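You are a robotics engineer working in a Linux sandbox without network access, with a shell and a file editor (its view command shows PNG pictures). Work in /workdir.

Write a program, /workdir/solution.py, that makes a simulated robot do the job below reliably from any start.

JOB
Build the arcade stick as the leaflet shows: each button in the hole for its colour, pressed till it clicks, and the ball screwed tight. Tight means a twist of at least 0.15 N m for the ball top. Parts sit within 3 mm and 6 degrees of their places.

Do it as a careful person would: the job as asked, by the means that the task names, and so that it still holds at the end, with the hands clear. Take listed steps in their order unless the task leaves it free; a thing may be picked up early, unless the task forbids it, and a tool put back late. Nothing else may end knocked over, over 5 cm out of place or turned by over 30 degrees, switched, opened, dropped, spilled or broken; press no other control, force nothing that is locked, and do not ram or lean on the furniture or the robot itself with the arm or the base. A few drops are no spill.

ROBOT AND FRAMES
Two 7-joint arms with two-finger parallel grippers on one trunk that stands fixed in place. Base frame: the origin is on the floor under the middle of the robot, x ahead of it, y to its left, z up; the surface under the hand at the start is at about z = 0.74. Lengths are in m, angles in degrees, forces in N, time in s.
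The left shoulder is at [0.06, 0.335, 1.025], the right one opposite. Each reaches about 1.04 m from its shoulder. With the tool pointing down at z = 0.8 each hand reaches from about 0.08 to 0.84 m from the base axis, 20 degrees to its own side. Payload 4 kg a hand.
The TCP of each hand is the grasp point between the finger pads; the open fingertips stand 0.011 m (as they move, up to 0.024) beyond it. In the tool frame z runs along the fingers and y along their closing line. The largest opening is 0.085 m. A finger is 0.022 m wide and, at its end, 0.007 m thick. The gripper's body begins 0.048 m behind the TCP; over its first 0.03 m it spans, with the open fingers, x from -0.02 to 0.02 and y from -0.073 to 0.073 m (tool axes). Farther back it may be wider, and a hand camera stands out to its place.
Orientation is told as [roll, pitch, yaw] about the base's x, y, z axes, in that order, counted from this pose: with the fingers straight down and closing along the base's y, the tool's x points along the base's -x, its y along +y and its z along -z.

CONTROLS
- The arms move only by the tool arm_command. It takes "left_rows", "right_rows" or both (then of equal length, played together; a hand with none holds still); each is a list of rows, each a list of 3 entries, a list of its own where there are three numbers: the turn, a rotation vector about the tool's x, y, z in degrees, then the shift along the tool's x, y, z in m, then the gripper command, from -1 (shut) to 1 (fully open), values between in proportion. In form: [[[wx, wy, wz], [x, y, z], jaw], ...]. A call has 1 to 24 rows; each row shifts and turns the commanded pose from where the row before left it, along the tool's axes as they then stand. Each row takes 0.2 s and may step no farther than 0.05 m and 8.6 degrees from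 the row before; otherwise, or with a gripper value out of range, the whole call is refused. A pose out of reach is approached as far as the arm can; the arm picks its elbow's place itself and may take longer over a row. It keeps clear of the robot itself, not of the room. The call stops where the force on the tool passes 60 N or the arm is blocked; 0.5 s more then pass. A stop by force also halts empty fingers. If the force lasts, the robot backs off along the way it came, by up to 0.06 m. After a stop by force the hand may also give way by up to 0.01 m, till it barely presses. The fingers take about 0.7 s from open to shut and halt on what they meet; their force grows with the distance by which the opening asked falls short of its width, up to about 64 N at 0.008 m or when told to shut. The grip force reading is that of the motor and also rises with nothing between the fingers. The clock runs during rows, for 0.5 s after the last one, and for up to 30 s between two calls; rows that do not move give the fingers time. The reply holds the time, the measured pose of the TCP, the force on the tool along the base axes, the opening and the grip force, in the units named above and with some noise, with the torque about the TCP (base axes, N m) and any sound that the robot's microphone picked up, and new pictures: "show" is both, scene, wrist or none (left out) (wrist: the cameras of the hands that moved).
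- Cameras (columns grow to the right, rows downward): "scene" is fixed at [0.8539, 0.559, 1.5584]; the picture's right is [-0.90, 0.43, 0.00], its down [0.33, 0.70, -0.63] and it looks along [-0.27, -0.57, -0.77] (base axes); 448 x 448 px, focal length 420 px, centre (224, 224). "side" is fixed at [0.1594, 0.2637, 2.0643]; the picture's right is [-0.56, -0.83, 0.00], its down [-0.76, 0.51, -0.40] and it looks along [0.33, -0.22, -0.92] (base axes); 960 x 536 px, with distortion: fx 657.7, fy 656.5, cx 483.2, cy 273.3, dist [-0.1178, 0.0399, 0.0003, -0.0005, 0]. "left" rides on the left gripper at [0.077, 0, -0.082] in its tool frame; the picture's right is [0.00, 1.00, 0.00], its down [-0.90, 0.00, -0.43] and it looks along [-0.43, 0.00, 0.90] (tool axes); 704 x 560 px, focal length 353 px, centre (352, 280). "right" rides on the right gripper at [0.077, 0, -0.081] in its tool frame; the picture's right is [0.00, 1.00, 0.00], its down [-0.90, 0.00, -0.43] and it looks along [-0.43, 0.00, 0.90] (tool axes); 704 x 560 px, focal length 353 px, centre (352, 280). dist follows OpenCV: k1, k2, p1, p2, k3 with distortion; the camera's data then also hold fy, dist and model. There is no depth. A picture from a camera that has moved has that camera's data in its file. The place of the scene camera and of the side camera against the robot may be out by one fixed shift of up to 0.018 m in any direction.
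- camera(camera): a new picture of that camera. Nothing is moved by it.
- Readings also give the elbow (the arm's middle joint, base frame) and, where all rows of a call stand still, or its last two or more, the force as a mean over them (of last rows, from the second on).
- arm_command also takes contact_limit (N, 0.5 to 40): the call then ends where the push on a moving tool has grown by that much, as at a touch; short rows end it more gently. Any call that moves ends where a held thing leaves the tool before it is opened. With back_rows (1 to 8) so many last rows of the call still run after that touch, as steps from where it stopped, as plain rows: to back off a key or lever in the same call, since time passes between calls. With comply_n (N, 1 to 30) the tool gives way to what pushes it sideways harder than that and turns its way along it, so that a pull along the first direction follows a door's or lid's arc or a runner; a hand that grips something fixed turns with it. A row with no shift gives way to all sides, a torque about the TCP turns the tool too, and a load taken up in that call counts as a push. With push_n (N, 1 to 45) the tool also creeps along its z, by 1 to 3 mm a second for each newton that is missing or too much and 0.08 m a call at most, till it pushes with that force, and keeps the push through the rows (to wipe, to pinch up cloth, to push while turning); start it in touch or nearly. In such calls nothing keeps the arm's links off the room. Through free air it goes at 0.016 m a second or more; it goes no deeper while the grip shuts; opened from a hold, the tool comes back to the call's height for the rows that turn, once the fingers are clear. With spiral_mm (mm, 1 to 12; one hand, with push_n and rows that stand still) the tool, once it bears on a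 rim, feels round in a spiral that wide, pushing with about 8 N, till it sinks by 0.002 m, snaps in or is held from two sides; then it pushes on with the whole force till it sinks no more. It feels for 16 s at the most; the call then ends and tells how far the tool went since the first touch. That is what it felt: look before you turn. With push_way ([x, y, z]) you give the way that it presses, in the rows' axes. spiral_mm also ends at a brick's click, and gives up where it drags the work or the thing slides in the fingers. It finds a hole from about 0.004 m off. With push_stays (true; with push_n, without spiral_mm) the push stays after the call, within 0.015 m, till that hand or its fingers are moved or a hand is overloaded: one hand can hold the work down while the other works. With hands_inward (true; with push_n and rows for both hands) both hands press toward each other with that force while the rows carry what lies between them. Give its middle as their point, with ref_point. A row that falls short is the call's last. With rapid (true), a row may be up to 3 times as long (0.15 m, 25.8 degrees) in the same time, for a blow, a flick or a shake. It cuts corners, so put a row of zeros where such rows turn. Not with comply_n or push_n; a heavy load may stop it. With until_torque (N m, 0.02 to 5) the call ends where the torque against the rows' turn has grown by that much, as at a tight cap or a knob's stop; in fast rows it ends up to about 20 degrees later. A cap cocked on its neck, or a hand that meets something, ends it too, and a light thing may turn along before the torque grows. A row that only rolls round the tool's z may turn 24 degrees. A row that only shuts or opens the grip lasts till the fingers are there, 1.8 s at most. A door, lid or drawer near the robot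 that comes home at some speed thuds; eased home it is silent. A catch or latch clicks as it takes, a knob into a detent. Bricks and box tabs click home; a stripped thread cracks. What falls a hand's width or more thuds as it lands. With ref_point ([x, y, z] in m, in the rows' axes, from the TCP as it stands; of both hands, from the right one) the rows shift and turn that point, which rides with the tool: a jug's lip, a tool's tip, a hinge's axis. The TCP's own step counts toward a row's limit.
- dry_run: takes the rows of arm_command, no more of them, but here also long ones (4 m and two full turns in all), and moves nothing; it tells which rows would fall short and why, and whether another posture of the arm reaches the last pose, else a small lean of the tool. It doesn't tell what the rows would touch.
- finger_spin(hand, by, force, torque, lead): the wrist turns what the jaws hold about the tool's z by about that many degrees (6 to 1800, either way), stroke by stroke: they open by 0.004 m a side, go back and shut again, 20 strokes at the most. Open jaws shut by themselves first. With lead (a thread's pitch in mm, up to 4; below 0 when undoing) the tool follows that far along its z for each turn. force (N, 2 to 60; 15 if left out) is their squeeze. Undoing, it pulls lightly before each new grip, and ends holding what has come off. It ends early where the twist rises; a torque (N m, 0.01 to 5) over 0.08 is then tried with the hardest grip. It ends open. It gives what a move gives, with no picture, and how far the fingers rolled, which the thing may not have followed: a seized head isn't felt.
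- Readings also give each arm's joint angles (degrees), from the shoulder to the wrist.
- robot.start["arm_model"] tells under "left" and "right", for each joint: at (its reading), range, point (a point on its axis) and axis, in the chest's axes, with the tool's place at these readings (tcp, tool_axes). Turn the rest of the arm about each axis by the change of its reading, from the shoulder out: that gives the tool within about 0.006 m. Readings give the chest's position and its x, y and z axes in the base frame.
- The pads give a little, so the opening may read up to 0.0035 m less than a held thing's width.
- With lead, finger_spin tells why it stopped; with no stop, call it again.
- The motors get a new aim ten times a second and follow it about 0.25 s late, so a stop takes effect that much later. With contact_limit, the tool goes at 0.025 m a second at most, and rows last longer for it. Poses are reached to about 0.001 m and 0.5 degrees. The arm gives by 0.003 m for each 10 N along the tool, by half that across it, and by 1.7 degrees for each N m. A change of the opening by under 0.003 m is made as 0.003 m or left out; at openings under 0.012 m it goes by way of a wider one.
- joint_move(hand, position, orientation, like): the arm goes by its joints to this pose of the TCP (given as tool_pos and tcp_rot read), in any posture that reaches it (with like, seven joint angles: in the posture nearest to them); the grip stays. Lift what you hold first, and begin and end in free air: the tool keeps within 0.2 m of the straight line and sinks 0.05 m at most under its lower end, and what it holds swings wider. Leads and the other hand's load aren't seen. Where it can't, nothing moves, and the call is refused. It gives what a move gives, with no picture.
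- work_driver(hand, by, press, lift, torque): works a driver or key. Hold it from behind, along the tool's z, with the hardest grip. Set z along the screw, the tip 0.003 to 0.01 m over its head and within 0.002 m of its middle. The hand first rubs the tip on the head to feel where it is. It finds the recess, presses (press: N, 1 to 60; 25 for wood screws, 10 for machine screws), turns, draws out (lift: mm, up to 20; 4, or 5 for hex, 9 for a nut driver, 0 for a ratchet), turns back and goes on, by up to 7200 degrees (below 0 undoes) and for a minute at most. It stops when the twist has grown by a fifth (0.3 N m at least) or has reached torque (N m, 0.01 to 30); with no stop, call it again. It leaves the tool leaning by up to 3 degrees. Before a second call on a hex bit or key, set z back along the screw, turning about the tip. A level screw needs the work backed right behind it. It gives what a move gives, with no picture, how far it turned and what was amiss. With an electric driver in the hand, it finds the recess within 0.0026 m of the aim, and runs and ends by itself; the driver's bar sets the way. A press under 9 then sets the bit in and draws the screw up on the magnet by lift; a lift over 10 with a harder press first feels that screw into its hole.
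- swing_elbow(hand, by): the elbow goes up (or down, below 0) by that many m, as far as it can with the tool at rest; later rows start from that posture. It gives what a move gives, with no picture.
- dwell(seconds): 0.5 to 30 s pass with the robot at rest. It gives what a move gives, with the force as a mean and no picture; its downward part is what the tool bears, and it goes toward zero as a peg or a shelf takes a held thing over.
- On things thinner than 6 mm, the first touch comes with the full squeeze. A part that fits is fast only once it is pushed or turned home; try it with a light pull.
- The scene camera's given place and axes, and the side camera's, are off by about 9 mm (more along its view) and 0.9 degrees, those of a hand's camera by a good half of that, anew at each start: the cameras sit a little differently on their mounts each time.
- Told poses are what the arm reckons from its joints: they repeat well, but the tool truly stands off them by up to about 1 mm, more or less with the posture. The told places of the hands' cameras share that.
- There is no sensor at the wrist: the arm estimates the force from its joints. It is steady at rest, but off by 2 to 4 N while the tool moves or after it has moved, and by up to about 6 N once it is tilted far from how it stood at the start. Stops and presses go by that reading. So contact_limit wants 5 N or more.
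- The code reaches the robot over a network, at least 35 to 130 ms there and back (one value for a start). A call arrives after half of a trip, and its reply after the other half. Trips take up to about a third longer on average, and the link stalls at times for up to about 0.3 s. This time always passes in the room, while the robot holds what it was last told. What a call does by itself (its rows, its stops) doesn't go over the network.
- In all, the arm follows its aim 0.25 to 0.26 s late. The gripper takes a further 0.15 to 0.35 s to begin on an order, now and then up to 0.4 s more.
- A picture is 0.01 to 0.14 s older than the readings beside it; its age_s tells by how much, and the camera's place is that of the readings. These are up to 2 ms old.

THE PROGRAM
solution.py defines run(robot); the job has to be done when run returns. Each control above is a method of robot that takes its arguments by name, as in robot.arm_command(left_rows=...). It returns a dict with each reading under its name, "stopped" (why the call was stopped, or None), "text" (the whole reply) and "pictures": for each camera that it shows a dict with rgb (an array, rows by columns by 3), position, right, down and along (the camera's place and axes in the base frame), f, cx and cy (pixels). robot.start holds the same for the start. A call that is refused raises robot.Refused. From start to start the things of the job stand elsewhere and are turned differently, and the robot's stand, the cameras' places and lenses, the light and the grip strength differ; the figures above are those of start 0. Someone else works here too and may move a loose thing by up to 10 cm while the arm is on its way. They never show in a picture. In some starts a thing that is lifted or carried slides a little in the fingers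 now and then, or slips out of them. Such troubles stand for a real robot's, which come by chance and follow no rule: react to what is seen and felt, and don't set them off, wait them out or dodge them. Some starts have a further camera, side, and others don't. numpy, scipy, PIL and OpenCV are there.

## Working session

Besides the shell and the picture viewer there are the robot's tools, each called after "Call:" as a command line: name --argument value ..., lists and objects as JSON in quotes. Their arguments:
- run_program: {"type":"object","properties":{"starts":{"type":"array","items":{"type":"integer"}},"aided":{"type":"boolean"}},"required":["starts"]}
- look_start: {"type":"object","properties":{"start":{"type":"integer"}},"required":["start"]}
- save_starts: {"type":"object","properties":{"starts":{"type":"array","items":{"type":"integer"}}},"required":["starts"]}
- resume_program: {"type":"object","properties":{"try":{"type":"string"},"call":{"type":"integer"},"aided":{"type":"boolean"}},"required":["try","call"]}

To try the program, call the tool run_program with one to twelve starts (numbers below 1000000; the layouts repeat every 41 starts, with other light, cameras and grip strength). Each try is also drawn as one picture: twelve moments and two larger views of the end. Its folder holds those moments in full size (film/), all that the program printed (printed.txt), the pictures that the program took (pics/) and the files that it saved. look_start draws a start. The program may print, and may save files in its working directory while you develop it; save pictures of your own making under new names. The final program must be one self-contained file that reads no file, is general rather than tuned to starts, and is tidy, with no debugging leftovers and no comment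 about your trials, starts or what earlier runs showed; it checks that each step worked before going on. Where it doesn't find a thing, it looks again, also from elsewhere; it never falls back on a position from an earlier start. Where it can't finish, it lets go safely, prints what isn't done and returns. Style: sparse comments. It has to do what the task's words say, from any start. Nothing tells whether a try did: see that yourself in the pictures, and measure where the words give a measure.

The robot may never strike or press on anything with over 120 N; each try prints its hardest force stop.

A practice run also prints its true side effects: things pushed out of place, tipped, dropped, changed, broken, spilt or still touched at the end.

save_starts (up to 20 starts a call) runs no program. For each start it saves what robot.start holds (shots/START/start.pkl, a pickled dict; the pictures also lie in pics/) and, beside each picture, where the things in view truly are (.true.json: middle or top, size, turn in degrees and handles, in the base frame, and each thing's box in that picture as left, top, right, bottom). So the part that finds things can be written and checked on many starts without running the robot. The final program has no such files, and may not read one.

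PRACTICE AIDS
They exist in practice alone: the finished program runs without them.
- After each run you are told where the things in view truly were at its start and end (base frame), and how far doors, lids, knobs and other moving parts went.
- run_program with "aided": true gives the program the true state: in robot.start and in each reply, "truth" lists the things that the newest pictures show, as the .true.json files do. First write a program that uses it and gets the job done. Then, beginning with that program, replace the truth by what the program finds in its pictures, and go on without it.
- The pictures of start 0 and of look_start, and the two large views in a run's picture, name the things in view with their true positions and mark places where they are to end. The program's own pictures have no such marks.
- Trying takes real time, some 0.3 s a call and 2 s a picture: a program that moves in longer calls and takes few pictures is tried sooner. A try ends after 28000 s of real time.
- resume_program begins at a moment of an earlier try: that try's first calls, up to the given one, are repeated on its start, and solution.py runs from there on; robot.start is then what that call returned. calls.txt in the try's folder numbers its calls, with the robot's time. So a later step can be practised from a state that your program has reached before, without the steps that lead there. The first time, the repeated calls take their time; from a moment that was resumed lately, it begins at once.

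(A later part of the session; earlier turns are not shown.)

```bash
cd /workdir; cat src/a_core.py src/b_view.py
```

```text
"""Builds the arcade stick: buttons as the leaflet shows, then sleeve, dust washer and ball."""
import copy
import math
import re
from collections import namedtuple
from functools import cached_property
from itertools import chain

import cv2
import numpy as np
from scipy.ndimage import gaussian_filter1d, map_coordinates
from scipy.spatial.transform import Rotation

UP = np.array([0.0, 0.0, 1.0])
DOWNWARD = np.diag([-1.0, 1.0, -1.0])
TABLE_Z = 0.74
TRAY_Z = TABLE_Z + 0.004
PANEL_Z = TABLE_Z + 0.055
CARRY_Z = PANEL_Z + 0.088
OPEN = 0.085
SPARE = 0.008
SQUEEZE = 0.006
WRIST = 0.3095
REACH = 0.722
PARKS = {1: (0.42, 0.46, 1.0), -1: (0.42, -0.36, 1.0)}
POSTURE = [-20, 15, -15, 100, 5, 68, 145]

# The panel in its own frame. Holes: far row, near row, MENU, START.
HOLES = np.array([(-4, 4, 0), (29, 18, 0), (65, 18, 0), (101, 12, 0), (-8, -35, 0), (25, -21, 0),
                  (61, -21, 0), (97, -27, 0), (-118, 74, 0), (-78, 74, 0)]) / 1000
HOLE_RADII = [0.015] * 8 + [0.012] * 2
SHAFT = np.array([-0.088, -0.012, 0.0])
SHAFT_HEIGHT = 0.036
CASE_HALF = np.array([0.15, 0.105])
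BAND = np.array([(-142.3, -58.25, 0), (-23.07, -77.53, 0), (34, -65.83, 0), (142.3, -77.6, 0)]) / 1000
PLATE = np.array([(-142.3, -55, 0), (-142.3, 97.4, 0), (142.3, 97.4, 0), (142.3, -74, 0)]) / 1000


class Kind:
    """A round part, in mm from its foot: a stack of cylinders (radius, bottom, top, rounding below
    and above), lines on it (radius, height, kind of edge), the height at which it is gripped and
    how far the fingertips reach past that. Its own frame starts at the grip. Its foot ends at the
    seat's height over the panel and may be let go once it is under the caught height. Leans are
    the angles at which it can rest on a flat top."""

    def __init__(self, name, stack, lines=(), grip=0, bite=0, seat=0, caught=0, leans=(0,)):
        self.name, self.leans = name, leans
        self.foot, self.bite, self.seat, self.caught = np.array([grip, bite, seat, caught]) / 1000
        self.stack = (np.array(stack) - (0, grip, grip, 0, 0)) / 1000
        self.lines = [(radius / 1000, (height - grip) / 1000, edge) for radius, height, edge in lines]
        self.width, self.top = 2 * self.stack[:, 0].max(), self.stack[-1, 2]

    @cached_property
    def rims(self):
        return np.vstack([radius * ring(16) + z * UP for radius, *ends in self.stack[:, :3] for z in ends])

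    def depth(self, R):
        """How far its lowest point lies under the grip point when it is turned so."""
        return self.foot if self is BALL else -(self.rims @ R[2]).min()


STEP, DARK_LINE, ORANGE_LINE, ANY_EDGE = range(4)
BUTTON = dict(grip=19.5, bite=5, seat=-17.4, caught=-2.5, leans=(0, 83, 131, 180))
BIG = Kind('button', ((14.6, 0, 17.4, 2.5, 0), (16.35, 17.4, 21.5, 0, 1.5), (12.25, 21.5, 26.3, 0, 1.4)),
           [(12.6, 21.4, DARK_LINE), (13.1, 0, ANY_EDGE)], **BUTTON)
SMALL = Kind('small button', ((11.65, 0, 17.4, 2.5, 0), (13.4, 17.4, 21.5, 0, 1.5), (9.25, 21.5, 26.3, 0, 1.4)),
             [(9.6, 21.4, DARK_LINE), (10.1, 0, ANY_EDGE)], **BUTTON)
SLEEVE = Kind('sleeve', ((6.2, 0, 27.2, 0, 0.5),), [(5.4, 27.2, ANY_EDGE)], grip=19, bite=7, caught=20, leans=(0, 90))
WASHER = Kind('dust washer', ((18.85, 0, 2.2, 0, 0),), [(6.8, 1, ANY_EDGE)], grip=1, bite=4, caught=20)
BALL = Kind('ball top', ((17.15, -1.65, 32.65, 17.15, 17.15),), grip=15.5, bite=6, seat=27, caught=33.5)
POST = Kind('shaft', ((4.5, 0, 1000 * SHAFT_HEIGHT, 0, 0),))
BUTTONS = (BIG, SMALL)

HUES = {'red': (-15, 12), 'orange': (14, 33), 'yellow': (35, 75), 'green': (95, 175), 'blue': (195, 245)}


class Trouble(Exception):
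    """A step did not work this time."""


def unit(v):
    return v / np.linalg.norm(v, axis=-1, keepdims=True)


def norm(v):
    return float(np.linalg.norm(v))


def ring(n):
    a = np.arange(n) * 2 * math.pi / n
    return np.column_stack([np.cos(a), np.sin(a), np.zeros(n)])


def grid(*axes):
    return np.stack(np.meshgrid(*axes, indexing='ij'), -1).reshape(-1, len(axes))


def turn(vector):
    return Rotation.from_rotvec(vector).as_matrix()


def attitude(yaw, tilt=0.0):
    """Turned by yaw, with the lower end leaning that way by tilt (degrees)."""
    return Rotation.from_euler('yz', [-tilt, yaw], degrees=True).as_matrix()


def heading(v):
    return math.degrees(math.atan2(v[1], v[0]))


def lean(axis):
    return math.degrees(math.acos(np.clip(axis[2], -1, 1)))


class Pose(namedtuple('Pose', 'p R')):
    def at(self, X):
        return self.p + np.asarray(X) @ self.R.T

    def local(self, X):
        return (np.asarray(X) - self.p) @ self.R

    def then(self, other):
        return Pose(self.at(other.p), self.R @ other.R)

    def inverse(self):
        return Pose(-self.p @ self.R, self.R.T)

    def nudged(self, x):
        return self.then(Pose(x[:3], turn(x[3:6])))

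    def toward(self, other):
        """The nudge that leads to the other pose."""
        return np.concatenate([self.local(other.p), Rotation.from_matrix(self.R.T @ other.R).as_rotvec()])

    def shifted(self, v):
        return Pose(self.p + v, self.R)


def upright(pose):
    return pose.R[2, 2] > 0.98


def solve(residuals, x, sigma, scale):
    """Robust least squares over pixel residuals, with a prior of x around zero."""
    for _ in range(4):
        r = residuals(x)
        J = np.column_stack([residuals(x + e) - r for e in np.eye(len(x)) * 1e-6]) / 1e-6
        weighted = J.T / (1 + (r / scale) ** 2)
        x = x - np.linalg.solve(weighted @ J + np.diag(sigma ** -2), weighted @ r + x * sigma ** -2)
    return x


def spread(millimetres, degrees):
    return np.concatenate([np.array(millimetres) / 1000, np.radians(degrees)])


def tip_reach(width):
    """How far the fingertips stand beyond the TCP at this opening."""
    s = width / 0.1142 - 0.099
    return 0.011 + 0.0571 * (math.sqrt(1 - s * s) - 0.764)


def finger_boxes(width):
    """Pad, backing and linkage of the finger at +y, as ranges along the tool's axes."""
    y, z = width / 2, tip_reach(width)
    return (((-0.011, 0.011), (y, y + 0.0075), (z - 0.038, z)),
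            ((-0.008, 0.008), (y + 0.007, y + 0.0155), (z - 0.04, z - 0.006)),
            ((-0.014, 0.02), (y, 0.075), (-0.05, z - 0.036)))


class View:
    """A picture with its camera. The mount is the error of the camera's told pose."""

    def __init__(self, picture, tool, width, mount):
        self.rgb = np.asarray(picture['rgb'], np.float32)
        self.shape = self.rgb.shape[:2]
        self.f = picture['f']
        self.centre = np.array([picture['cx'], picture['cy']]) - 0.5
        u, _, v = np.linalg.svd(np.column_stack([picture[k] for k in ('right', 'down', 'along')]))
        self.told = Pose(np.array(picture['position'], float), u @ v)
        self.tool, self.width = tool, width
        self.remount(mount)

    def remount(self, mount):
        self.camera = self.told.nudged(mount)
        return self

    def project(self, X):
        q = self.camera.local(X)
        return q[..., :2] / np.maximum(q[..., 2:], 1e-3) * self.f + self.centre

    def on_level(self, uv, z):
        q = (np.asarray(uv, float) - self.centre) / self.f
        ray = np.concatenate([q, np.ones(q.shape[:-1] + (1,))], -1) @ self.camera.R.T
        return self.camera.p + ray * (z - self.camera.p[2]) / np.minimum(ray[..., 2:], -0.05)

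    def pixels(self, uv):
        at = np.clip(uv.round(), 0, (self.shape[1] - 1, self.shape[0] - 1)).astype(int)
        return at[..., 1], at[..., 0]

    def cover(self, mask, points, grow=3):
        if self.camera.local(points)[:, 2].min() > 0.01:
            hull = cv2.convexHull(self.project(points).round().astype(np.int32))
            cv2.fillConvexPoly(mask, hull, 1)
            cv2.polylines(mask, [hull], True, 1, 2 * grow)

    def hidden(self, parts=(), fingers=True):
        """Mask of the picture's rim, the gripper and the given parts (kind, pose)."""
        mask = np.pad(np.zeros(np.subtract(self.shape, 8), np.uint8), 4, constant_values=1)
        if fingers:
            for box in finger_boxes(self.width):
                for side in (1, -1):
                    self.cover(mask, self.tool.at(grid(*box) * (1, side, 1)))
            mask[int(self.project(self.tool.at([0, 0, -0.035]))[1]):] = 1
        for kind, pose in parts:
            self.cover(mask, pose.at(kind.rims))
        return mask

    @cached_property
    def hsv(self):
        return cv2.cvtColor(cv2.GaussianBlur(self.rgb, (0, 0), 1) / 255, cv2.COLOR_RGB2HSV)

    def coloured(self, colour):
        hue, saturation, value = self.hsv.transpose(2, 0, 1)
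        if colour in HUES:
            low, high = HUES[colour]
            return ((hue - low) % 360 < high - low) & (saturation > 0.42)
        around = cv2.medianBlur((value * 255).astype(np.uint8), 101) / 255
        if colour == 'white':
            return (saturation < 0.42) & (value > 0.5 * around)
        return (value < 0.75 * around) & (saturation * value < 0.12)

    @cached_property
    def edginess(self):
        """How much each pixel looks like an edge, then like a dark line, for eight directions across it."""
        image = cv2.GaussianBlur(np.log(self.rgb + 25), (0, 0), 1.1)
        gx, gy = (cv2.Sobel(image, cv2.CV_32F, k, 1 - k, scale=1 / 8) for k in (1, 0))
        xx, xy, yy = (cv2.Sobel(image.mean(2), cv2.CV_32F, k, 2 - k, scale=1 / 4) for k in (2, 1, 0))
        ways = ring(16)[:8].astype(np.float32)
        slope = np.stack([np.sqrt(((gx * c + gy * s) ** 2).mean(2)) for c, s, _ in ways])
        bend = np.stack([xx * c * c + 2 * xy * c * s + yy * s * s for c, s, _ in ways])
        answer = np.maximum(np.concatenate([slope - 1.5 * np.roll(slope, 4, 0), bend]), 0)
        return np.sqrt(np.minimum(answer / 0.09, 1))

    @cached_property
    def clutter(self):
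        return cv2.GaussianBlur(self.edginess[:8].max(0) ** 4, (0, 0), 2)

    def clutter_at(self, points):
        return self.clutter[self.pixels(self.project(points))]

    def normals(self, pose, marks):
        X, along, across, _ = marks
        uv = self.project(pose.at(X))
        tangent = self.project(pose.at(X + 1e-4 * along)) - uv
        n = unit(tangent[:, ::-1] * (1, -1) + 1e-12)
        side = ((self.project(pose.at(X + 1e-4 * across)) - uv) * n).sum(1, keepdims=True)
        return uv, np.where(side < 0, -n, n)

    def match(self, pose, marks, reach, hidden):
        """Searches across each mark for its edge. Gives marks, edges, normals and how many were sought."""
        uv, n = self.normals(pose, marks)
        seen = hidden[self.pixels(uv)] == 0
        X, kind, uv, n = marks[0][seen], marks[3][seen], uv[seen], n[seen]
        t = np.arange(-reach - 3, reach + 3.01, 0.5)
        at = (uv[:, None] + t[:, None] * n[:, None]).transpose(2, 0, 1)[::-1]
        rgb = np.stack([map_coordinates(self.rgb[..., k], at, order=1, mode='nearest') for k in range(3)], -1)
        grey = rgb.mean(2)
        slope = gaussian_filter1d(rgb, 1.6, axis=1, order=1) * 5
        answers = (slope.mean(2),
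                   gaussian_filter1d(grey, 1.8, axis=1, order=2) * 12,
                   gaussian_filter1d(rgb[..., 2] - rgb[..., 0], 3.0, axis=1, order=2) * 30,
                   np.sqrt((slope ** 2).mean(2)))
        answer = np.choose(kind[:, None], answers) / (grey.mean(1, keepdims=True) + 25)
        peak = (answer[:, 1:-1] >= answer[:, :-2]) & (answer[:, 1:-1] >= answer[:, 2:]) & (answer[:, 1:-1] > 0.05)
        nearness = np.exp(-(t[1:-1] / reach) ** 2) * (abs(t[1:-1]) <= reach)
        score = np.sqrt(np.maximum(answer[:, 1:-1], 0)) * peak * nearness
        i, k = score.argmax(1) + 1, np.arange(len(X))
        a, b, c = answer[k, i - 1], answer[k, i], answer[k, i + 1]
        offset = t[i] + 0.25 * np.clip((a - c) / np.minimum(a - 2 * b + c, -1e-9), -1, 1)
        found = score.max(1) > 0
        return X[found], (uv + offset[:, None] * n)[found], n[found], len(X)

    def misfit(self, pose, match):
        X, edge, n, _ = match
        return ((self.project(pose.at(X)) - edge) * n).sum(1)


def fit(sights, pose, marks_at, sigma, reaches):
    """Fits a thing's marks to the sights (view, hidden). Gives its pose and the share of marks that agree."""
    def residuals(x):
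        return np.concatenate([view.misfit(pose.nudged(x), match) for (view, _), match in zip(sights, matches)])

    x = np.zeros(6)
    for reach in reaches:
        at = pose.nudged(x)
        matches = [view.match(at, marks_at(view, at), reach, hidden) for view, hidden in sights]
        x = solve(residuals, x, sigma, reach / 4)
    return pose.nudged(x), (abs(residuals(x)) < 0.8).sum() / max(sum(match[3] for match in matches), 40)


# Marks are points on a thing's edges: place, direction, the lighter or outer side, kind of edge.
def circle_marks(centre, radius, kind, n=48):
    u = ring(n)
    return centre + radius * u, np.cross(UP, u), u, np.full(n, kind)


def line_marks(a, b, across, kind, step):
    a, b = np.array(a, float), np.array(b, float)
    n = max(2, round(norm(b - a) / step))
    X = a + (np.arange(n)[:, None] + 0.5) / n * (b - a)
    return X, np.tile(unit(b - a), (n, 1)), np.tile(across, (n, 1)), np.full(n, kind)


def joined(groups):
    return [np.concatenate(column) for column in zip(*groups)]


def panel_marks(filled=()):
    groups = [circle_marks(HOLES[j], r - 0.00005, STEP) for j, r in enumerate(HOLE_RADII) if j not in filled]
    groups.append(circle_marks(SHAFT, 0.0328, DARK_LINE, 72))
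    for corners, side, kind in ((PLATE, -1, STEP), (BAND, 1, STEP), (BAND + (0, 0.00503, 0), 1, ORANGE_LINE)):
        for a, b in zip(corners, corners[1:]):
            groups.append(line_marks(a, b, side * np.cross(UP, unit(b - a)), kind, 0.003))
    return joined(groups)


def finger_marks(width):
    """The outline of both pads in the tool frame; their rounded corners are left out."""
    y, z = width / 2 + 0.0006, tip_reach(width)
    lines = np.array((((0.0108, y + 0.002, z - 0.0031), (0.0108, y + 0.006, z - 0.0031), (0, 0, 1)),
                      ((-0.005, y, z + 0.0011), (0.005, y, z + 0.0011), (0, -1, 0)),
                      ((-0.0117, y, z - 0.011), (-0.0117, y, z - 0.033), (0, -1, 0))))
    return joined(line_marks(a, b, side, STEP, norm(b - a) / 10)
                  for a, b, side in np.vstack([lines, lines * (1, -1, 1)]))


def part_marks(kind, pose, eye, floor=-1.0):
    """The outline and lines of a part as they are seen from the eye, above the floor's height."""
    eye = pose.local(eye)
    if kind is BALL:
        radius, toward = kind.width / 2, unit(eye)
        a = unit(np.cross(toward, (0.3, 1, 0.2)))
        u = ring(96)[:, :2] @ np.array([a, np.cross(toward, a)])
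        s = radius / norm(eye)
        X = radius * (s * toward + math.sqrt(1 - s * s) * u)
        return X, np.cross(toward, u), u, np.full(len(X), ANY_EDGE)
    groups = [circle_marks(height * UP, radius, edge) for radius, height, edge in kind.lines]
    for radius, bottom, top, below, above in kind.stack:
        for height, rounding, end in ((bottom, below, -1), (top, above, 1)):
            X, along, u, edge = circle_marks((height - end * rounding) * UP, radius - rounding, ANY_EDGE,
                                             round(radius * 4000))
            out = unit(np.cross(along, eye - X))
            out *= np.sign((out * u).sum(1, keepdims=True))
            keep = out[:, 2] * end > 0
            groups.append([column[keep] for column in (X + rounding * out, along, u, edge)])
        graze = math.degrees(math.acos(min(1.0, radius / max(norm(eye[:2]), 1e-6))))
        for side in (-1, 1) if top - bottom > 0.005 and graze > 30 else ():
            u = attitude(heading(eye) + side * graze)[:, 0]
            groups.append(line_marks(radius * u + (bottom + below) * UP, radius * u + (top - above) * UP,
                                     u, ANY_EDGE, 0.0012))
    marks = joined(groups)
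    X = marks[0]
    path = X[:, None] + np.geomspace(0.002, 0.045, 24)[:, None] * unit(eye - X)[:, None]
    reach, height = np.hypot(path[..., 0], path[..., 1]), path[..., 2]
    seen = pose.at(X)[:, 2] > floor
    for radius, bottom, top, below, above in kind.stack if kind is not WASHER else ():
        seen &= ~((reach < radius - 0.0003) & (height > bottom + below / 2) & (height < top - above / 2)).any(1)
    return [column[seen] for column in marks]


def fit_part(sights, kind, pose, sigma, reaches, floor=-1.0):
    return fit(sights, pose, lambda view, at: part_marks(kind, at, view.camera.p, floor), sigma, reaches)


def fit_case(view, case, filled, hidden):
    marks = panel_marks(filled)
    return fit([(view, hidden)], case, lambda *_: marks, spread((10, 10, 1), (0.2, 0.2, 3)), (8, 4, 2, 2))


def search_case(view):
    """Slides the panel's edges over a top view of the picture, at every yaw."""
    step, half = 0.0025, 72
    xs, ys = np.arange(0.2, 1.1, step), np.arange(-0.45, 0.55, step)
    uv = view.project(grid(xs, ys, [PANEL_Z])).reshape(len(xs), len(ys), 2).astype(np.float32)
    top = cv2.remap(cv2.GaussianBlur(np.log(view.rgb.mean(2) + 25), (0, 0), 1), uv, None, cv2.INTER_LINEAR)
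    slope = np.dstack(np.gradient(cv2.GaussianBlur(top, (0, 0), 1.2)))
    slope /= np.linalg.norm(slope, axis=2, keepdims=True) + 0.04
    slope[view.hidden()[view.pixels(uv)] > 0] = 0
    X, _, across, kind = panel_marks()
    best = (-1, None)
    for yaw in range(0, 360, 3):
        R = attitude(yaw)
        cells = ((X @ R.T)[kind == STEP, :2] / step).round().astype(int) + half
        template = np.zeros((2 * half + 1, 2 * half + 1, 2), np.float32)
        template[cells[:, 0], cells[:, 1]] = (across @ R.T)[kind == STEP, :2]
        _, score, _, (j, i) = cv2.minMaxLoc(cv2.matchTemplate(slope, template, cv2.TM_CCORR))
        if score > best[0]:
            best = score, Pose(np.array([xs[i + half], ys[j + half], PANEL_Z]), R)
    return best[1]


def levelled(case):
    return Pose(np.append(case.p[:2], PANEL_Z), attitude(heading(case.R[:, 0])))


def calibrate(views, case, filled, parts):
    """Finds the camera's mount and the case from several pictures of the panel."""
    panel = panel_marks(filled)
    # Unknowns: the mount, the case, and how the arm truly stands off in each view.
    sigma = np.concatenate([spread((5, 5, 5), (1, 1, 1)), spread((20, 20, 0.1), (0.02, 0.02, 5))]
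                           + [spread((0.1, 0.1, 0.1), (0.02, 0.02, 0.02))] * len(views))
    x = np.zeros(len(sigma))

    def cases(x):
        return [(view.remount(x[:6]), case.nudged(x[6:12]).nudged(off))
                for view, off in zip(views, x[12:].reshape(-1, 6))]

    def residuals(x):
        return np.concatenate([view.misfit(pose, match) for (view, pose), match in zip(cases(x), matches)])

    for reach in (14, 9, 5, 3, 2):
        matches = [view.match(pose, panel, reach, view.hidden(parts)) for view, pose in cases(x)]
        x = solve(residuals, x, sigma, reach / 4)
    DEV['calib'] = x  #DEV
    share = (abs(residuals(x)) < 0.8).sum() / max(sum(match[3] for match in matches), 1)
    return x[:6], levelled(case.nudged(x[6:12])), share


def finger_offset(views):
    """Where the camera sees the fingers, against their told place in the tool frame."""
    stack = np.stack([view.rgb for view in views])
    lighter = np.argsort(stack.mean(3), 0)[len(views) // 2:, ..., None]
    view = copy.copy(views[0])
    view.rgb = np.take_along_axis(stack, lighter, 0).mean(0)
    pads = finger_marks(view.width)
    seen, share = fit([(view, view.hidden(fingers=False))], view.tool, lambda *_: pads,
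                      spread((2, 2, 1), (0.2, 0.2, 0.3)), (12, 8, 4, 2))
    DEV['fingers'] = share  #DEV
    return view.tool.local(seen.p) if share > 0.6 else np.zeros(3)


def over(case, point, margin=0.0):
    return (abs(case.local(point)[:2]) < CASE_HALF + margin).all()


def floor_under(case, point):
    """The height under which the panel hides a part at this point."""
    return case.p[2] if over(case, point) else -1.0


def outline_scores(view, kind, pose, shifts, floor=-1.0):
    """How well the part's edges fit the picture after each of these shifts (pixels)."""
    marks = part_marks(kind, pose, view.camera.p, floor)
    uv, n = view.normals(pose, marks)
    direction = (np.arctan2(n[:, 1], n[:, 0]) * 8 / math.pi).round().astype(int) % 8 + 8 * (marks[3] == DARK_LINE)
    return view.edginess[(direction, *view.pixels(uv + np.asarray(shifts)[:, None]))].sum(1) / max(len(uv), 40)


def rests(kind, tumbled):
    """The ways in which a part may lie: its turn and the level of its lowest point."""
    ways = [(0, TRAY_Z + (0.012 if kind is WASHER else 0))]
    if tumbled:
        ways += [(angle, level) for angle in kind.leans for level in (TABLE_Z + 0.002, PANEL_Z)]
        ways += [(angle, PANEL_Z + kind.seat) for angle in ((0, 33, 62) if kind in BUTTONS else (0,))]
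    return [(attitude(yaw, angle), level) for angle, level in ways for yaw in range(0, 360, 20 if angle % 180 else 360)]


def bears(case, point, level):
    """Whether a part at about this point can reach down to that level: the table, the panel or into a hole."""
    if level < PANEL_Z - 0.03:
        return not over(case, point, -0.005)
    if level < PANEL_Z:
        return np.linalg.norm((HOLES - case.local(point))[:, :2], axis=1).min() < 0.022
    return over(case, point, 0.01)


def guesses(view, hidden, kind, colour, case, around=None):
    """For each patch of the picture the pose whose outline fits best, the best first. The part is taken to stand
    in a tray, or to lie in any way around the given point."""
    tint = view.coloured(colour) & (hidden == 0)
    pixels = grid(np.arange(0, view.shape[1], 2), np.arange(0, view.shape[0], 2))
    pixels = pixels[cv2.blur(tint.astype(np.float32), (41, 41))[view.pixels(pixels)] > 0.05]
    if around is not None:
        pixels = pixels[np.linalg.norm(view.on_level(pixels, around[2]) - around, axis=1) < 0.022]
    patches, ways, found = (pixels // 32) @ (100, 1), rests(kind, around is not None), []
    for patch in np.unique(patches):
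        members = pixels[patches == patch]
        middle = members.mean(0)
        for R, level in ways:
            pose = Pose(view.on_level(middle, level + kind.depth(R)), R)
            if not bears(case, pose.p, level):
                continue
            skin = view.project(pose.at(0.6 * kind.rims[::3])) - middle
            places = members[tint[view.pixels(members[:, None] + skin)].mean(1) > (0.5 if colour in HUES else 0.7)]
            if len(places) and (abs(pose.p[:2] - (0.6, 0)) < (0.4, 0.6)).all():
                scores = outline_scores(view, kind, pose, places - middle, case.p[2] if level > PANEL_Z - 0.03 else -1)
                found.append((scores.max(), Pose(view.on_level(places[scores.argmax()], pose.p[2]), R)))
    return [pose for score, pose in sorted(found, key=lambda guess: -guess[0]) if score > 0.3]


def likeness(sights, kind, pose, sigma, reaches, floor=-1.0):
    """Fits a part to the sights. Gives its pose and a score, which nears 2 for a sharp and whole outline."""
    pose, share = fit_part(sights, kind, pose, sigma, reaches, floor)
    return pose, share + np.mean([outline_scores(view, kind, pose, [(0, 0)], floor)[0] for view, _ in sights])


LEAST = {'white': 0.85, 'black': 1.3, **dict.fromkeys(HUES, 0.95)}
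Found = namedtuple('Found', 'kind colour pose score')


def spot(view, hidden, kind, colour, case):
    """All standing parts of this kind and colour in one picture."""
    sigma = spread((3, 3, 0.05), (0.05,) * 3)
    tried, found = [], []
    for guess in guesses(view, hidden, kind, colour, case):
        if len(tried) < 6 and all(norm(view.project(guess.p) - place) > 28 for place in tried):
            tried.append(view.project(guess.p))
            found.append(Found(kind, colour, *likeness([(view, hidden)], kind, guess, sigma, (3, 2),
                                                       floor_under(case, guess.p))))
    return [part for part in found if part.score > LEAST[colour]]


def changes(view, before):
    """Where the picture differs from an earlier one from about the same pose, soft shadows aside."""
    pixels = grid(*map(np.arange, view.shape))[:, ::-1]
    source = before.project(view.on_level(pixels, TABLE_Z + 0.02)).reshape(*view.shape, 2).astype(np.float32)
    aligned = cv2.remap(before.rgb, source, None, cv2.INTER_LINEAR, borderMode=cv2.BORDER_REPLICATE)
    old, new = (cv2.GaussianBlur(np.log(rgb + 25), (0, 0), 1.3) for rgb in (aligned, view.rgb))
    old += cv2.medianBlur(np.clip((new - old) * 100 + 128, 0, 255).astype(np.uint8), 81) / 100 - 1.28
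    return np.maximum(new - cv2.dilate(old, None), cv2.erode(old, None) - new).max(2) > 0.08


def newcomers(view, hidden, before, colour, case):
    """The places at which something of this colour has turned up, the clearest first."""
    fresh = changes(view, before) & view.coloured(colour) & (hidden == 0)
    amount = cv2.GaussianBlur(fresh.astype(np.float32), (0, 0), 7)
    rows, columns = np.nonzero((amount > 0.2) & (amount == cv2.dilate(amount, np.ones((21, 21)))))
    weight = (amount * cv2.GaussianBlur(view.clutter, (0, 0), 8))[rows, columns]
    DEV['weights'] = np.sort(weight)[::-1]  #DEV
    peaks = np.column_stack([columns, rows])[np.argsort(-weight)[:4]]
    places = [high if over(case, high) else low
              for high, low in zip(view.on_level(peaks, PANEL_Z + 0.01), view.on_level(peaks, TABLE_Z + 0.013))]
    return [place for place in places if (abs(place[:2] - (0.6, 0)) < (0.3, 0.55)).all()]


def examine(sights, kind, colour, case, point):
    """The poses that fit a part lying in any way near the point: none, one, or two where its ends are alike."""
    fits = [likeness(sights, kind, guess, spread((4, 4, 4), (10, 10, 0.05)), (10, 6, 3, 2), floor_under(case, guess.p))
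            for view, hidden in sights for guess in guesses(view, hidden, kind, colour, case, point)[:6]]
    DEV['fits'] = fits  #DEV
    pose, score = max(fits, key=lambda fit: fit[1], default=(None, 0))
    if score < LEAST[colour]:
        return []
    poses = [pose] + [pose.then(Pose(UP * (kind.top - kind.foot), attitude(0, 180)))] * (kind is SLEEVE)
    pose = max(poses, key=lambda pose: pose.R[2, 2])
    if kind not in (BALL, WASHER) and abs(pose.R[2, 2]) < 0.97:
        return poses
    level = Pose(pose.p, attitude(0, 180 if kind in BUTTONS and pose.R[2, 2] < 0 else 0))
    return [fit_part(sights, kind, level, spread((3, 3, 3), (0.05,) * 3), (5, 3, 2), floor_under(case, pose.p))[0]]
```

```bash
cd /workdir; cat src/c_arm.py src/d_plan.py src/dev.py
```

```text
class Arm:
    """One arm with its gripper and camera. Poses are those of the fingers as the camera sees them."""

    def __init__(self, robot, name):
        self.robot, self.name = robot, name
        self.side = 1 if name == 'left' else -1
        self.shoulder = np.array([0.06, 0.335 * self.side, 1.025])
        self.mount, self.offset = np.zeros(6), Pose(np.zeros(3), np.eye(3))
        self.reply, self.sounds = robot.start, []
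        self.opening = OPEN
        self.aim = self.pose

    def reading(self, what):
        return self.reply[f'{self.name}_{what}']

    @property
    def pose(self):
        R = Rotation.from_euler('xyz', self.reading('tcp_rot'), degrees=True).as_matrix() @ DOWNWARD
        return Pose(np.array(self.reading('tool_pos')), R).then(self.offset)

    @property
    def width(self):
        return self.reading('width')

    @property
    def force(self):
        return np.array(self.reading('wrist_force'))

    def call(self, control, **arguments):
        try:
            self.reply = control(**arguments)
        except self.robot.Refused as refusal:
            self.aim = self.pose
            raise Trouble(f'a call was refused: {refusal}')
        self.sounds += re.findall(r'heard:([^\n]*)', self.reply['text'])
        dev_reply(self)  #DEV

    def heard(self, sound):
        return any(sound in text for text in self.sounds)

    def bearing(self, point):
        return heading(point - self.shoulder)

    def yaws(self, point):
        """Yaws that keep the last joint within its range; the first has the camera on the robot's side."""
        return self.bearing(point) + self.side * np.arange(20, 171, 5)

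    def stretch(self, pose):
        return norm(pose.at((0, 0, -WRIST)) - self.shoulder)

    def reaches(self, pose):
        """The wrist is within reach and off the wall, the hand off the parked one, and it hardly leans inward."""
        return (0.3 < self.stretch(pose) < REACH
                and self.side * pose.at((0, 0, -WRIST))[1] < max(0.38, self.side * pose.p[1] + 0.01)
                and norm((pose.at((0.05, 0, 0)) - PARKS[-self.side])[:2]) > 0.18
                and pose.R[:, 2] @ attitude(self.bearing(pose.p))[:, 0] > -0.35)

    def rows_to(self, pose, step):
        """Rows count in tenths of a millimetre and hundredths of a degree; each makes up for the one before."""
        start, end = (each.then(self.offset.inverse()) for each in (self.aim, pose))
        spin = start.toward(end)[3:]
        n = max(1, math.ceil(norm(end.p - start.p) / step), math.ceil(math.degrees(norm(spin)) / 8.3))
        at, rows = start, []
        for share in np.arange(1, n + 1) / n:
            gap = at.toward(Pose(start.p + share * (end.p - start.p), start.R @ turn(share * spin)))
            shift, degrees = gap[:3].round(4), np.degrees(gap[3:]).round(2)
            at = at.nudged(np.concatenate([shift, np.radians(degrees)]))
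            rows.append([degrees.tolist(), shift.tolist(), 2 * self.opening / OPEN - 1])
        self.aim = at.then(self.offset)
        return rows

    def turns_to(self, R):
        spin = Rotation.from_matrix(self.aim.R.T @ R).as_rotvec()
        n = max(1, math.ceil(math.degrees(norm(spin)) / 8))
        return [self.aim.R @ turn(spin * k / n) for k in range(1, n + 1)]

    def attempt(self, *poses, step=0.04, **options):
        """Goes through the poses; tells whether nothing stopped the arm."""
        rows = [row for pose in poses for row in self.rows_to(pose, step)]
        for k in range(0, len(rows), 24):
            self.call(self.robot.arm_command, **{f'{self.name}_rows': rows[k:k + 24]}, **options)
            if self.reply['stopped']:
                self.aim = self.pose
                return False
        return True

    def lower(self, pose, step, limit):
        """Goes straight down to the pose; tells whether it got there without a touch."""
        free = self.attempt(pose, step=step, contact_limit=limit)
        if not free:
            self.aim = pose.shifted(UP * (self.pose.p[2] - pose.p[2]))
        return free

    def feel_down(self, force, spiral):
        """Pushes down and feels round for the way in."""
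        rest = self.force
        self.attempt(self.aim, self.aim, push_n=force, spiral_mm=spiral, push_way=(-UP @ self.aim.R).tolist())
        if norm((self.force - rest)[:2]) > 6:
            self.attempt(*[self.aim] * 6, comply_n=3)
        self.aim = self.pose

    def move(self, *poses, step=0.04):
        """Goes through free air."""
        for way in (poses, poses[-1:]):
            if not self.attempt(*way, step=step):
                raise Trouble(f'the {self.name} arm was stopped: {self.reply["stopped"]}')
            if norm(self.pose.p - self.aim.p) < 0.006:
                return
            self.aim = self.pose
        raise Trouble(f'the {self.name} arm fell short')

    def rise(self, height):
        """Straight up till the TCP is this high, and drawn in where that is out of reach."""
        if self.aim.p[2] < height - 0.002:
            way = [self.aim.shifted(UP * min(0.03, height - self.aim.p[2]))]
            top = self.aim.shifted(UP * (height - self.aim.p[2]))
            while self.stretch(top) > REACH:
                top = top.shifted(0.003 * unit((self.shoulder - top.p) * (1, 1, 0)))
            self.move(*way, top, step=0.025)

    def tuck_elbow(self):
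        """Keeps the elbow over the line from shoulder to wrist, away from the walls."""
        outward = self.side * unit(np.cross(UP, self.pose.at((0, 0, -WRIST)) - self.shoulder))
        if (self.reading('elbow') - self.shoulder) @ outward > 0.07:
            self.call(self.robot.swing_elbow, hand=self.name, by=0.15)

    def unwind(self):
        """Goes by the joints to the usual posture, if a joint has wound the other way round."""
        joints = self.reading('joint angles')
        if abs(joints[2]) > 90 or abs(joints[4]) > 110 or joints[6] < -60:
            self.rise(CARRY_Z + 0.09)
            self.call(self.robot.joint_move, hand=self.name, position=[0.48, 0.3 * self.side, 1.0],
                      orientation=[0, 0, 25 * self.side], like=POSTURE)
            self.aim = self.pose

    def travel(self, pose):
        self.rise(min(CARRY_Z, pose.p[2]))
        self.unwind()
        self.tuck_elbow()
        start, end = ((self.side * heading(-each.R[:, 0]) + 90) % 360 for each in (self.aim, pose))
        if abs(end - start) > 150:
            self.move(Pose(np.array([0.5, 0.25 * self.side, 0.95]), attitude(90 * self.side) @ DOWNWARD))
        self.move(pose)

    def trim(self):
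        """Takes a share of the gap between aim and reading as an error of the reckoned aim."""
        self.aim = self.aim.nudged(0.3 * self.aim.toward(self.pose))

    def grip(self, opening):
        self.opening = min(max(opening, 0.0), OPEN)
        self.attempt(self.aim)

    def close_on(self, width, squeeze, tries):
        """Squeezes a thing of this width; one that lies askew turns and narrows. Gives the width to expect."""
        for _ in range(tries - 1):
            self.grip(width - squeeze)
            if self.width > width - 0.003:
                return width
            width = self.width
        self.grip(width - squeeze)
        return width

    def look(self, tag=''):
        self.attempt(self.aim, self.aim)
        self.trim()
        reply = self.robot.camera(camera=self.name)
        dev_look(self, reply['pictures'][self.name], tag, reply.get('truth'))  #DEV
        return View(reply['pictures'][self.name], self.pose, self.width, self.mount)

    def vantage(self, point, height, twist, aside=0.01):
        """A pose from which the camera sees the point, leaning only as far as the reach needs."""
        bearing = self.bearing(point)
        for tilt in range(0, 50, 5):
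            R = attitude(bearing, tilt) @ attitude(self.side * twist) @ DOWNWARD
            pose = Pose(point - R @ (-aside, 0, max(height, (CARRY_Z + 0.015 - point[2]) / -R[2, 2])), R)
            if self.stretch(pose) < REACH:
                break
        return pose

    def park(self):
        self.travel(Pose(np.array(PARKS[self.side]), attitude(40 * self.side) @ DOWNWARD))


def gripper_points(width):
    """Points on what may touch first: pads, backings, linkages, the body and the camera."""
    finger = [grid(np.linspace(*xs, 5), np.linspace(*ys, 3), zs[1] - np.array([0, 0.007, 0.015]))
              for xs, ys, zs in finger_boxes(width)[:2]]
    tip = tip_reach(width)
    finger += [grid((-0.014, 0, 0.014), [width / 2 + 0.022], [tip - 0.036]),
               grid((-0.02, 0, 0.02), (0.045, 0.07), [tip - 0.06]),
               grid((-0.04, 0.04), (0.01, 0.04), (-0.08, -0.12)),
               grid((0.06, 0.08, 0.1), (0.008, 0.03, 0.05), [-0.07])]
    finger = np.vstack(finger)
    return np.vstack([finger, finger * (1, -1, 1)])


def gaps(points, parts, case):
    """Sideways and upward distance of each point from the case and from each cylinder of the parts."""
    sideways = [(abs(case.local(points)[:, :2]) - CASE_HALF).max(1)]
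    upward = [points[:, 2] - case.p[2]]
    for kind, pose in parts:
        apart = np.linalg.norm(points[:, :2] - pose.p[:2], axis=1)
        for radius, _, top in kind.stack[:, :3]:
            sideways.append(apart - radius)
            upward.append(points[:, 2] - pose.p[2] - top)
    return np.array(sideways), np.array(upward)


def gripping(point, yaw, tilt, width, bite):
    """The tool's pose that has the point between its pads, toward their lower corner."""
    R = attitude(yaw, tilt) @ DOWNWARD
    return Pose(point - R @ (0.01 * math.sin(math.radians(tilt)), 0, tip_reach(width) - bite), R)


def pivot(start, end, height):
    """The point at this height about which the tool has turned."""
    shift, R = end.then(start.inverse())
    return np.append(np.linalg.solve(np.eye(2) - R[:2, :2], shift[:2] + R[:2, 2] * height), height)


def at_carry_height(pose):
    return pose.shifted(UP * (CARRY_Z - pose.p[2]))


# A grasp holds the part's pose turned to match the tool. Its goal is the yaw at which the part goes
# into its place, or else the tool's pose that sets a fallen part down in a better way.
Grasp = namedtuple('Grasp', 'cost part tool width tilt')
Plan = namedtuple('Plan', 'cost grasp yaw set_down')
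TILTS = range(0, 41, 4)
STEEP_TILTS = range(-56, 33, 4)


def holds(arm, kind, pose, most_askew):
    """Where the fingers can close on a part: a cost for closing askew or on its ends, the yaw, the part's pose,
    the point between the pads and the part's width there."""
    axis, yaws = pose.R[:, 2], arm.yaws(pose.p)
    if abs(axis[2]) > 0.98:
        return [(0, yaw, Pose(pose.p, attitude(yaw, lean(axis))), pose.p, kind.width) for yaw in yaws]
    found = []
    for angle in range(0, 360, 10):
        yaw, period = heading(axis) + angle, 90 if abs(axis[2]) < 0.25 else 180
        askew = min(angle % period, -angle % period)
        if abs((yaw - yaws.mean() + 180) % 360 - 180) <= 90 and askew <= most_askew:
            closing = attitude(yaw)[:, 1]
            for point in (pose.p, pose.p - 0.005 * axis):
                span = (pose.at(kind.rims) - point) @ closing
                cost = 0.1 * askew ** 1.7 + 6 * abs(closing @ axis)
                found.append((cost, yaw, pose, point + closing * (span.min() + span.max()) / 2, np.ptp(span)))
    return found


def grasps(arm, kind, pose, others, case, most_askew=40):
    """All ways to take a part with the fingers clear of its neighbours, at most touching what it lies on."""
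    support = case.p[2] if over(case, pose.p) else min(pose.p[2] - kind.depth(pose.R), TRAY_Z)
    for askew, yaw, part, point, width in holds(arm, kind, pose, most_askew):
        shut, apart = gripper_points(width), gripper_points(width + SPARE)
        for tilt in TILTS if upright(pose) else STEEP_TILTS:
            tool = gripping(point, yaw, tilt, width, kind.bite)
            tool = tool.shifted(UP * max(0, support - 0.0005 - tool.at(shut)[:, 2].min()))
            across, _, along = tool.local(pose.p)
            bite = min(tip_reach(width) - along, 0.012 - abs(across))
            if bite < 0.0005 or not arm.reaches(at_carry_height(tool)):
                continue
            clear = np.maximum(*gaps(tool.at(apart), others, case)).min()
            if clear > -0.001:
                twist = arm.side * (yaw - arm.bearing(pose.p)) % 360
                cost = 3000 * max(0, 0.004 - clear) + 1500 * max(0, 0.004 - bite) + 0.01 * twist + 0.12 * abs(tilt)
                yield Grasp(cost + askew, part, tool, width, tilt)


def room(kind, tool, fitted, case):
    """How far the tool can go down from this pose, with room to let go."""
    points = tool.at(np.vstack([gripper_points(kind.width + extra) for extra in (0, 0.004)]))
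    sideways, upward = gaps(points, [part for part in fitted if kind in BUTTONS or part[0] in BUTTONS], case)
    return upward[sideways < 0.001].min(initial=1.0) - 0.001


def placings(arm, kind, seat, fitted, case):
    """For each tilt of the tool that reaches the seat, the cost and yaw of the best way there."""
    best = {}
    for tilt in TILTS:
        for k, yaw in enumerate(arm.yaws(seat)[:22]):
            tool = gripping(seat, yaw, tilt, kind.width, kind.bite)
            if arm.reaches(at_carry_height(tool)):
                short = -room(kind, tool, fitted, case) if kind in BUTTONS else 0
                option = 80000 * max(0, short - 0.006) ** 2 + 0.05 * k, yaw
                best[tilt] = min(best.get(tilt, option), option)
    return best


def set_downs(arm, kind, choices, spot, fitted, case, look_ahead=True):
    """Plans that stand a fallen part up on a bare spot, or else lay it there so that the next grasp can."""
    turns = [attitude(yaw, tilt) @ DOWNWARD for yaw in arm.yaws(spot)[::3] for tilt in STEEP_TILTS]
    tools = [Pose(spot + UP * 0.02 - 0.02 * R[:, 2], R) for R in turns]
    turns = np.array([tool.R for tool in tools if arm.reaches(at_carry_height(tool))
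                      and np.maximum(*gaps(tool.at(gripper_points(0.05)), fitted, case)).min() > 0.01])
    headings, onward = np.arange(0, 360, 20), np.full(18, 100.0)
    for k, yaw in enumerate(headings if look_ahead else ()):
        R = attitude(yaw, -kind.leans[1])
        second = grasps(arm, kind, Pose(spot + UP * kind.depth(R), R), fitted, case, 0)
        onward[k] = min([100] + [plan.cost for plan in set_downs(arm, kind, second, spot, fitted, case, False)])
    for grasp in choices if len(turns) else ():
        held = grasp.tool.inverse().then(grasp.part)
        x, y, z = (turns @ held.R[:, 2]).T
        leans = np.degrees(np.arctan2(np.hypot(x, y), z))
        part, fingers = ((turns[:, 2] @ (points - held.p).T).min(1)
                         for points in (held.at(kind.rims), gripper_points(grasp.width + 0.004)))
        laid = 30 + 0.3 * abs(leans - 85) + np.interp(np.degrees(np.arctan2(y, x)), headings, onward, period=360)
        costs = np.select([leans < 500 * kind.width + 5, abs(leans - 85) < 20, leans > 170],
                          [0.8 * leans, laid, 150], np.inf)
        costs += 4000 * np.maximum(0, part - fingers + 0.001) + 16 * (1 + turns[:, 2, 2])
        k = costs.argmin()
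        if np.isfinite(costs[k]):
            tool = Pose(spot - UP * min(part[k], fingers[k] - 0.001) - turns[k] @ held.p, turns[k])
            yield Plan(grasp.cost + costs[k], grasp, None, tool)


import pickle
DEV = {'calls': 0, 'looks': 0}
np.set_printoptions(precision=2, suppress=True, linewidth=200)
def note(*a):
    with open('my_log.txt', 'a') as f:
        print(*[('%.2f' % x if isinstance(x, float) else np.array2string(x, precision=4 if abs(x).max() < 1.2 and x.size == 3 and x[2] > 0.7 else 2, floatmode='fixed') if isinstance(x, np.ndarray) else x) for x in a], file=f)
def dev_reply(arm):
    DEV['calls'] += 1
    r = arm.reply
    with open('my_calls.txt', 'a') as f:
        extra = [l[:400] for l in r['text'].split('\n') if not l.startswith(('clock', 'left_', 'right_', 'chest', 'truth', 'left joints', 'right joints'))]
        print(DEV['calls'], r['clock'], arm.name[0], arm.reading('tool_pos'), arm.reading('tcp_rot'), 'e', (arm.pose.p - arm.aim.p) * 1000, 'F', arm.reading('wrist_force'), arm.reading('wrist_torque'), 'w', arm.width, arm.reading('gripper_force'), arm.reading('joint angles'), arm.reading('elbow'), extra, file=f)
def dev_look(arm, picture, tag, truth=None):
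    DEV['calls'] += 1; DEV['looks'] += 1
    job = DEV.get('job')
    p = dict(picture); p['rgb'] = cv2.imencode('.png', np.ascontiguousarray(picture['rgb']))[1]
    state = dict(case=job.case and tuple(job.case), held=job.held and tuple(job.held), done=[DEV['steps'].index(s) for s in job.done], step=DEV.get('step') and DEV['steps'].index(DEV['step']), hand=arm.name, call=DEV['calls'], offset=arm.offset.p.tolist(), truth=truth)
    pickle.dump((p, tuple(arm.pose), arm.width, arm.mount, state), open('my_%03d_%s.pkl' % (DEV['looks'], tag), 'wb'))
    note(' look', DEV['looks'], tag)


def dev_resume(job):
    DEV['job'], DEV['steps'] = job, list(STEPS)
    if RESUME and 'first' in RESUME:
        STEPS[:] = STEPS[RESUME['first']:]
    elif RESUME and 'case' in RESUME:
        job.case = Pose(*map(np.array, RESUME['case']))
        job.done = STEPS[:RESUME['done']]
        job.arm = job.arms[RESUME['hand']]
        for name, (mount, offset) in RESUME['arms'].items():
            arm = job.arms[name]
            arm.mount, arm.offset = np.array(mount), Pose(np.array(offset), np.eye(3))
            arm.aim = arm.pose
            arm.opening = min(OPEN, arm.width)
        if 'steps' in RESUME:
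            STEPS[:] = [DEV['steps'][k] for k in RESUME['steps']]
            job.done = []
        job.dropped = RESUME.get('dropped', False)
        if 'lost' in RESUME:
            complete, lost = job.take_up, list(RESUME['lost'])
            def take_up(hand):
                step = STEPS[len(job.done)]
                if DEV.get('began') != len(job.done) and lost:
                    DEV['began'] = len(job.done); job.lost = np.array(lost.pop(0))
                complete(hand)
            job.take_up = take_up
    if RESUME and 'lottery' in RESUME:
        rng = np.random.default_rng(int(job.arms['left'].pose.p[0] * 1e4) + int(job.arms['right'].pose.p[1] * -1e4) + RESUME['seed'])
        steps, drops = RESUME['lottery'][rng.integers(len(RESUME['lottery']))]
        STEPS[:] = [DEV['steps'][k] for k in steps]
        slips = {k: float(rng.uniform(0.3, 1.0)) for k in drops}
        note('LOTTERY', steps, slips)
        dev_slips(job, slips)
        whole = job.complete
        def go_on(step):
            if not whole(step):
                note('FAILED', named(step)); STEPS.remove(step)
            return True
        job.complete = go_on
    if RESUME and 'repeat' in RESUME:
        dev_repeats(job, RESUME['repeat'])
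    if RESUME and 'slip' in RESUME:
        dev_slips(job, dict(RESUME['slip']))


def dev_spoil(job):
    if DEV.get('spoil') is not None:
        job.held = job.held.nudged(np.array([*DEV['spoil'], 0, 0, 0]) / 1000)
        note('  spoil', np.array(DEV['spoil']))


def dev_repeats(job, counts):
    insert = job.insert
    rng = np.random.default_rng(int(job.arm.pose.p[0] * 1e4))
    def repeating(step, yaw):
        for k in range(counts.get(DEV['steps'].index(step), 0)):
            DEV['spoil'] = rng.uniform(-1, 1, 3) * (0.6, 0.4, 0.5) * (k > 0)
            held = job.held
            insert(step, yaw)
            job.arm.move(job.arm.aim.shifted(UP * 0.045), step=0.006)
            job.held = held
            note('REPEAT')
        DEV['spoil'] = None
        insert(step, yaw)
    job.insert = repeating


def dev_slips(job, slips):
    """Lets the listed steps' parts fall once, at a share of their way."""
    insert = job.insert
    def slipping(step, yaw):
        k = DEV['steps'].index(step)
        if k not in slips:
            return insert(step, yaw)
        arm = job.arm
        goal = at_carry_height(job.holding(step, yaw, 0))
        rows = arm.rows_to(arm.aim.nudged(arm.aim.toward(goal) * slips.pop(k)), 0.04)
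        opening = arm.opening
        for row in rows[-3:]:
            row[2] = 1.0
        arm.call(arm.robot.arm_command, **{arm.name + '_rows': rows})
        arm.grip(opening)
        note('DROP', named(step), arm.pose.p, arm.sounds)
        raise Trouble('dropped on purpose')
    job.insert = slipping
```

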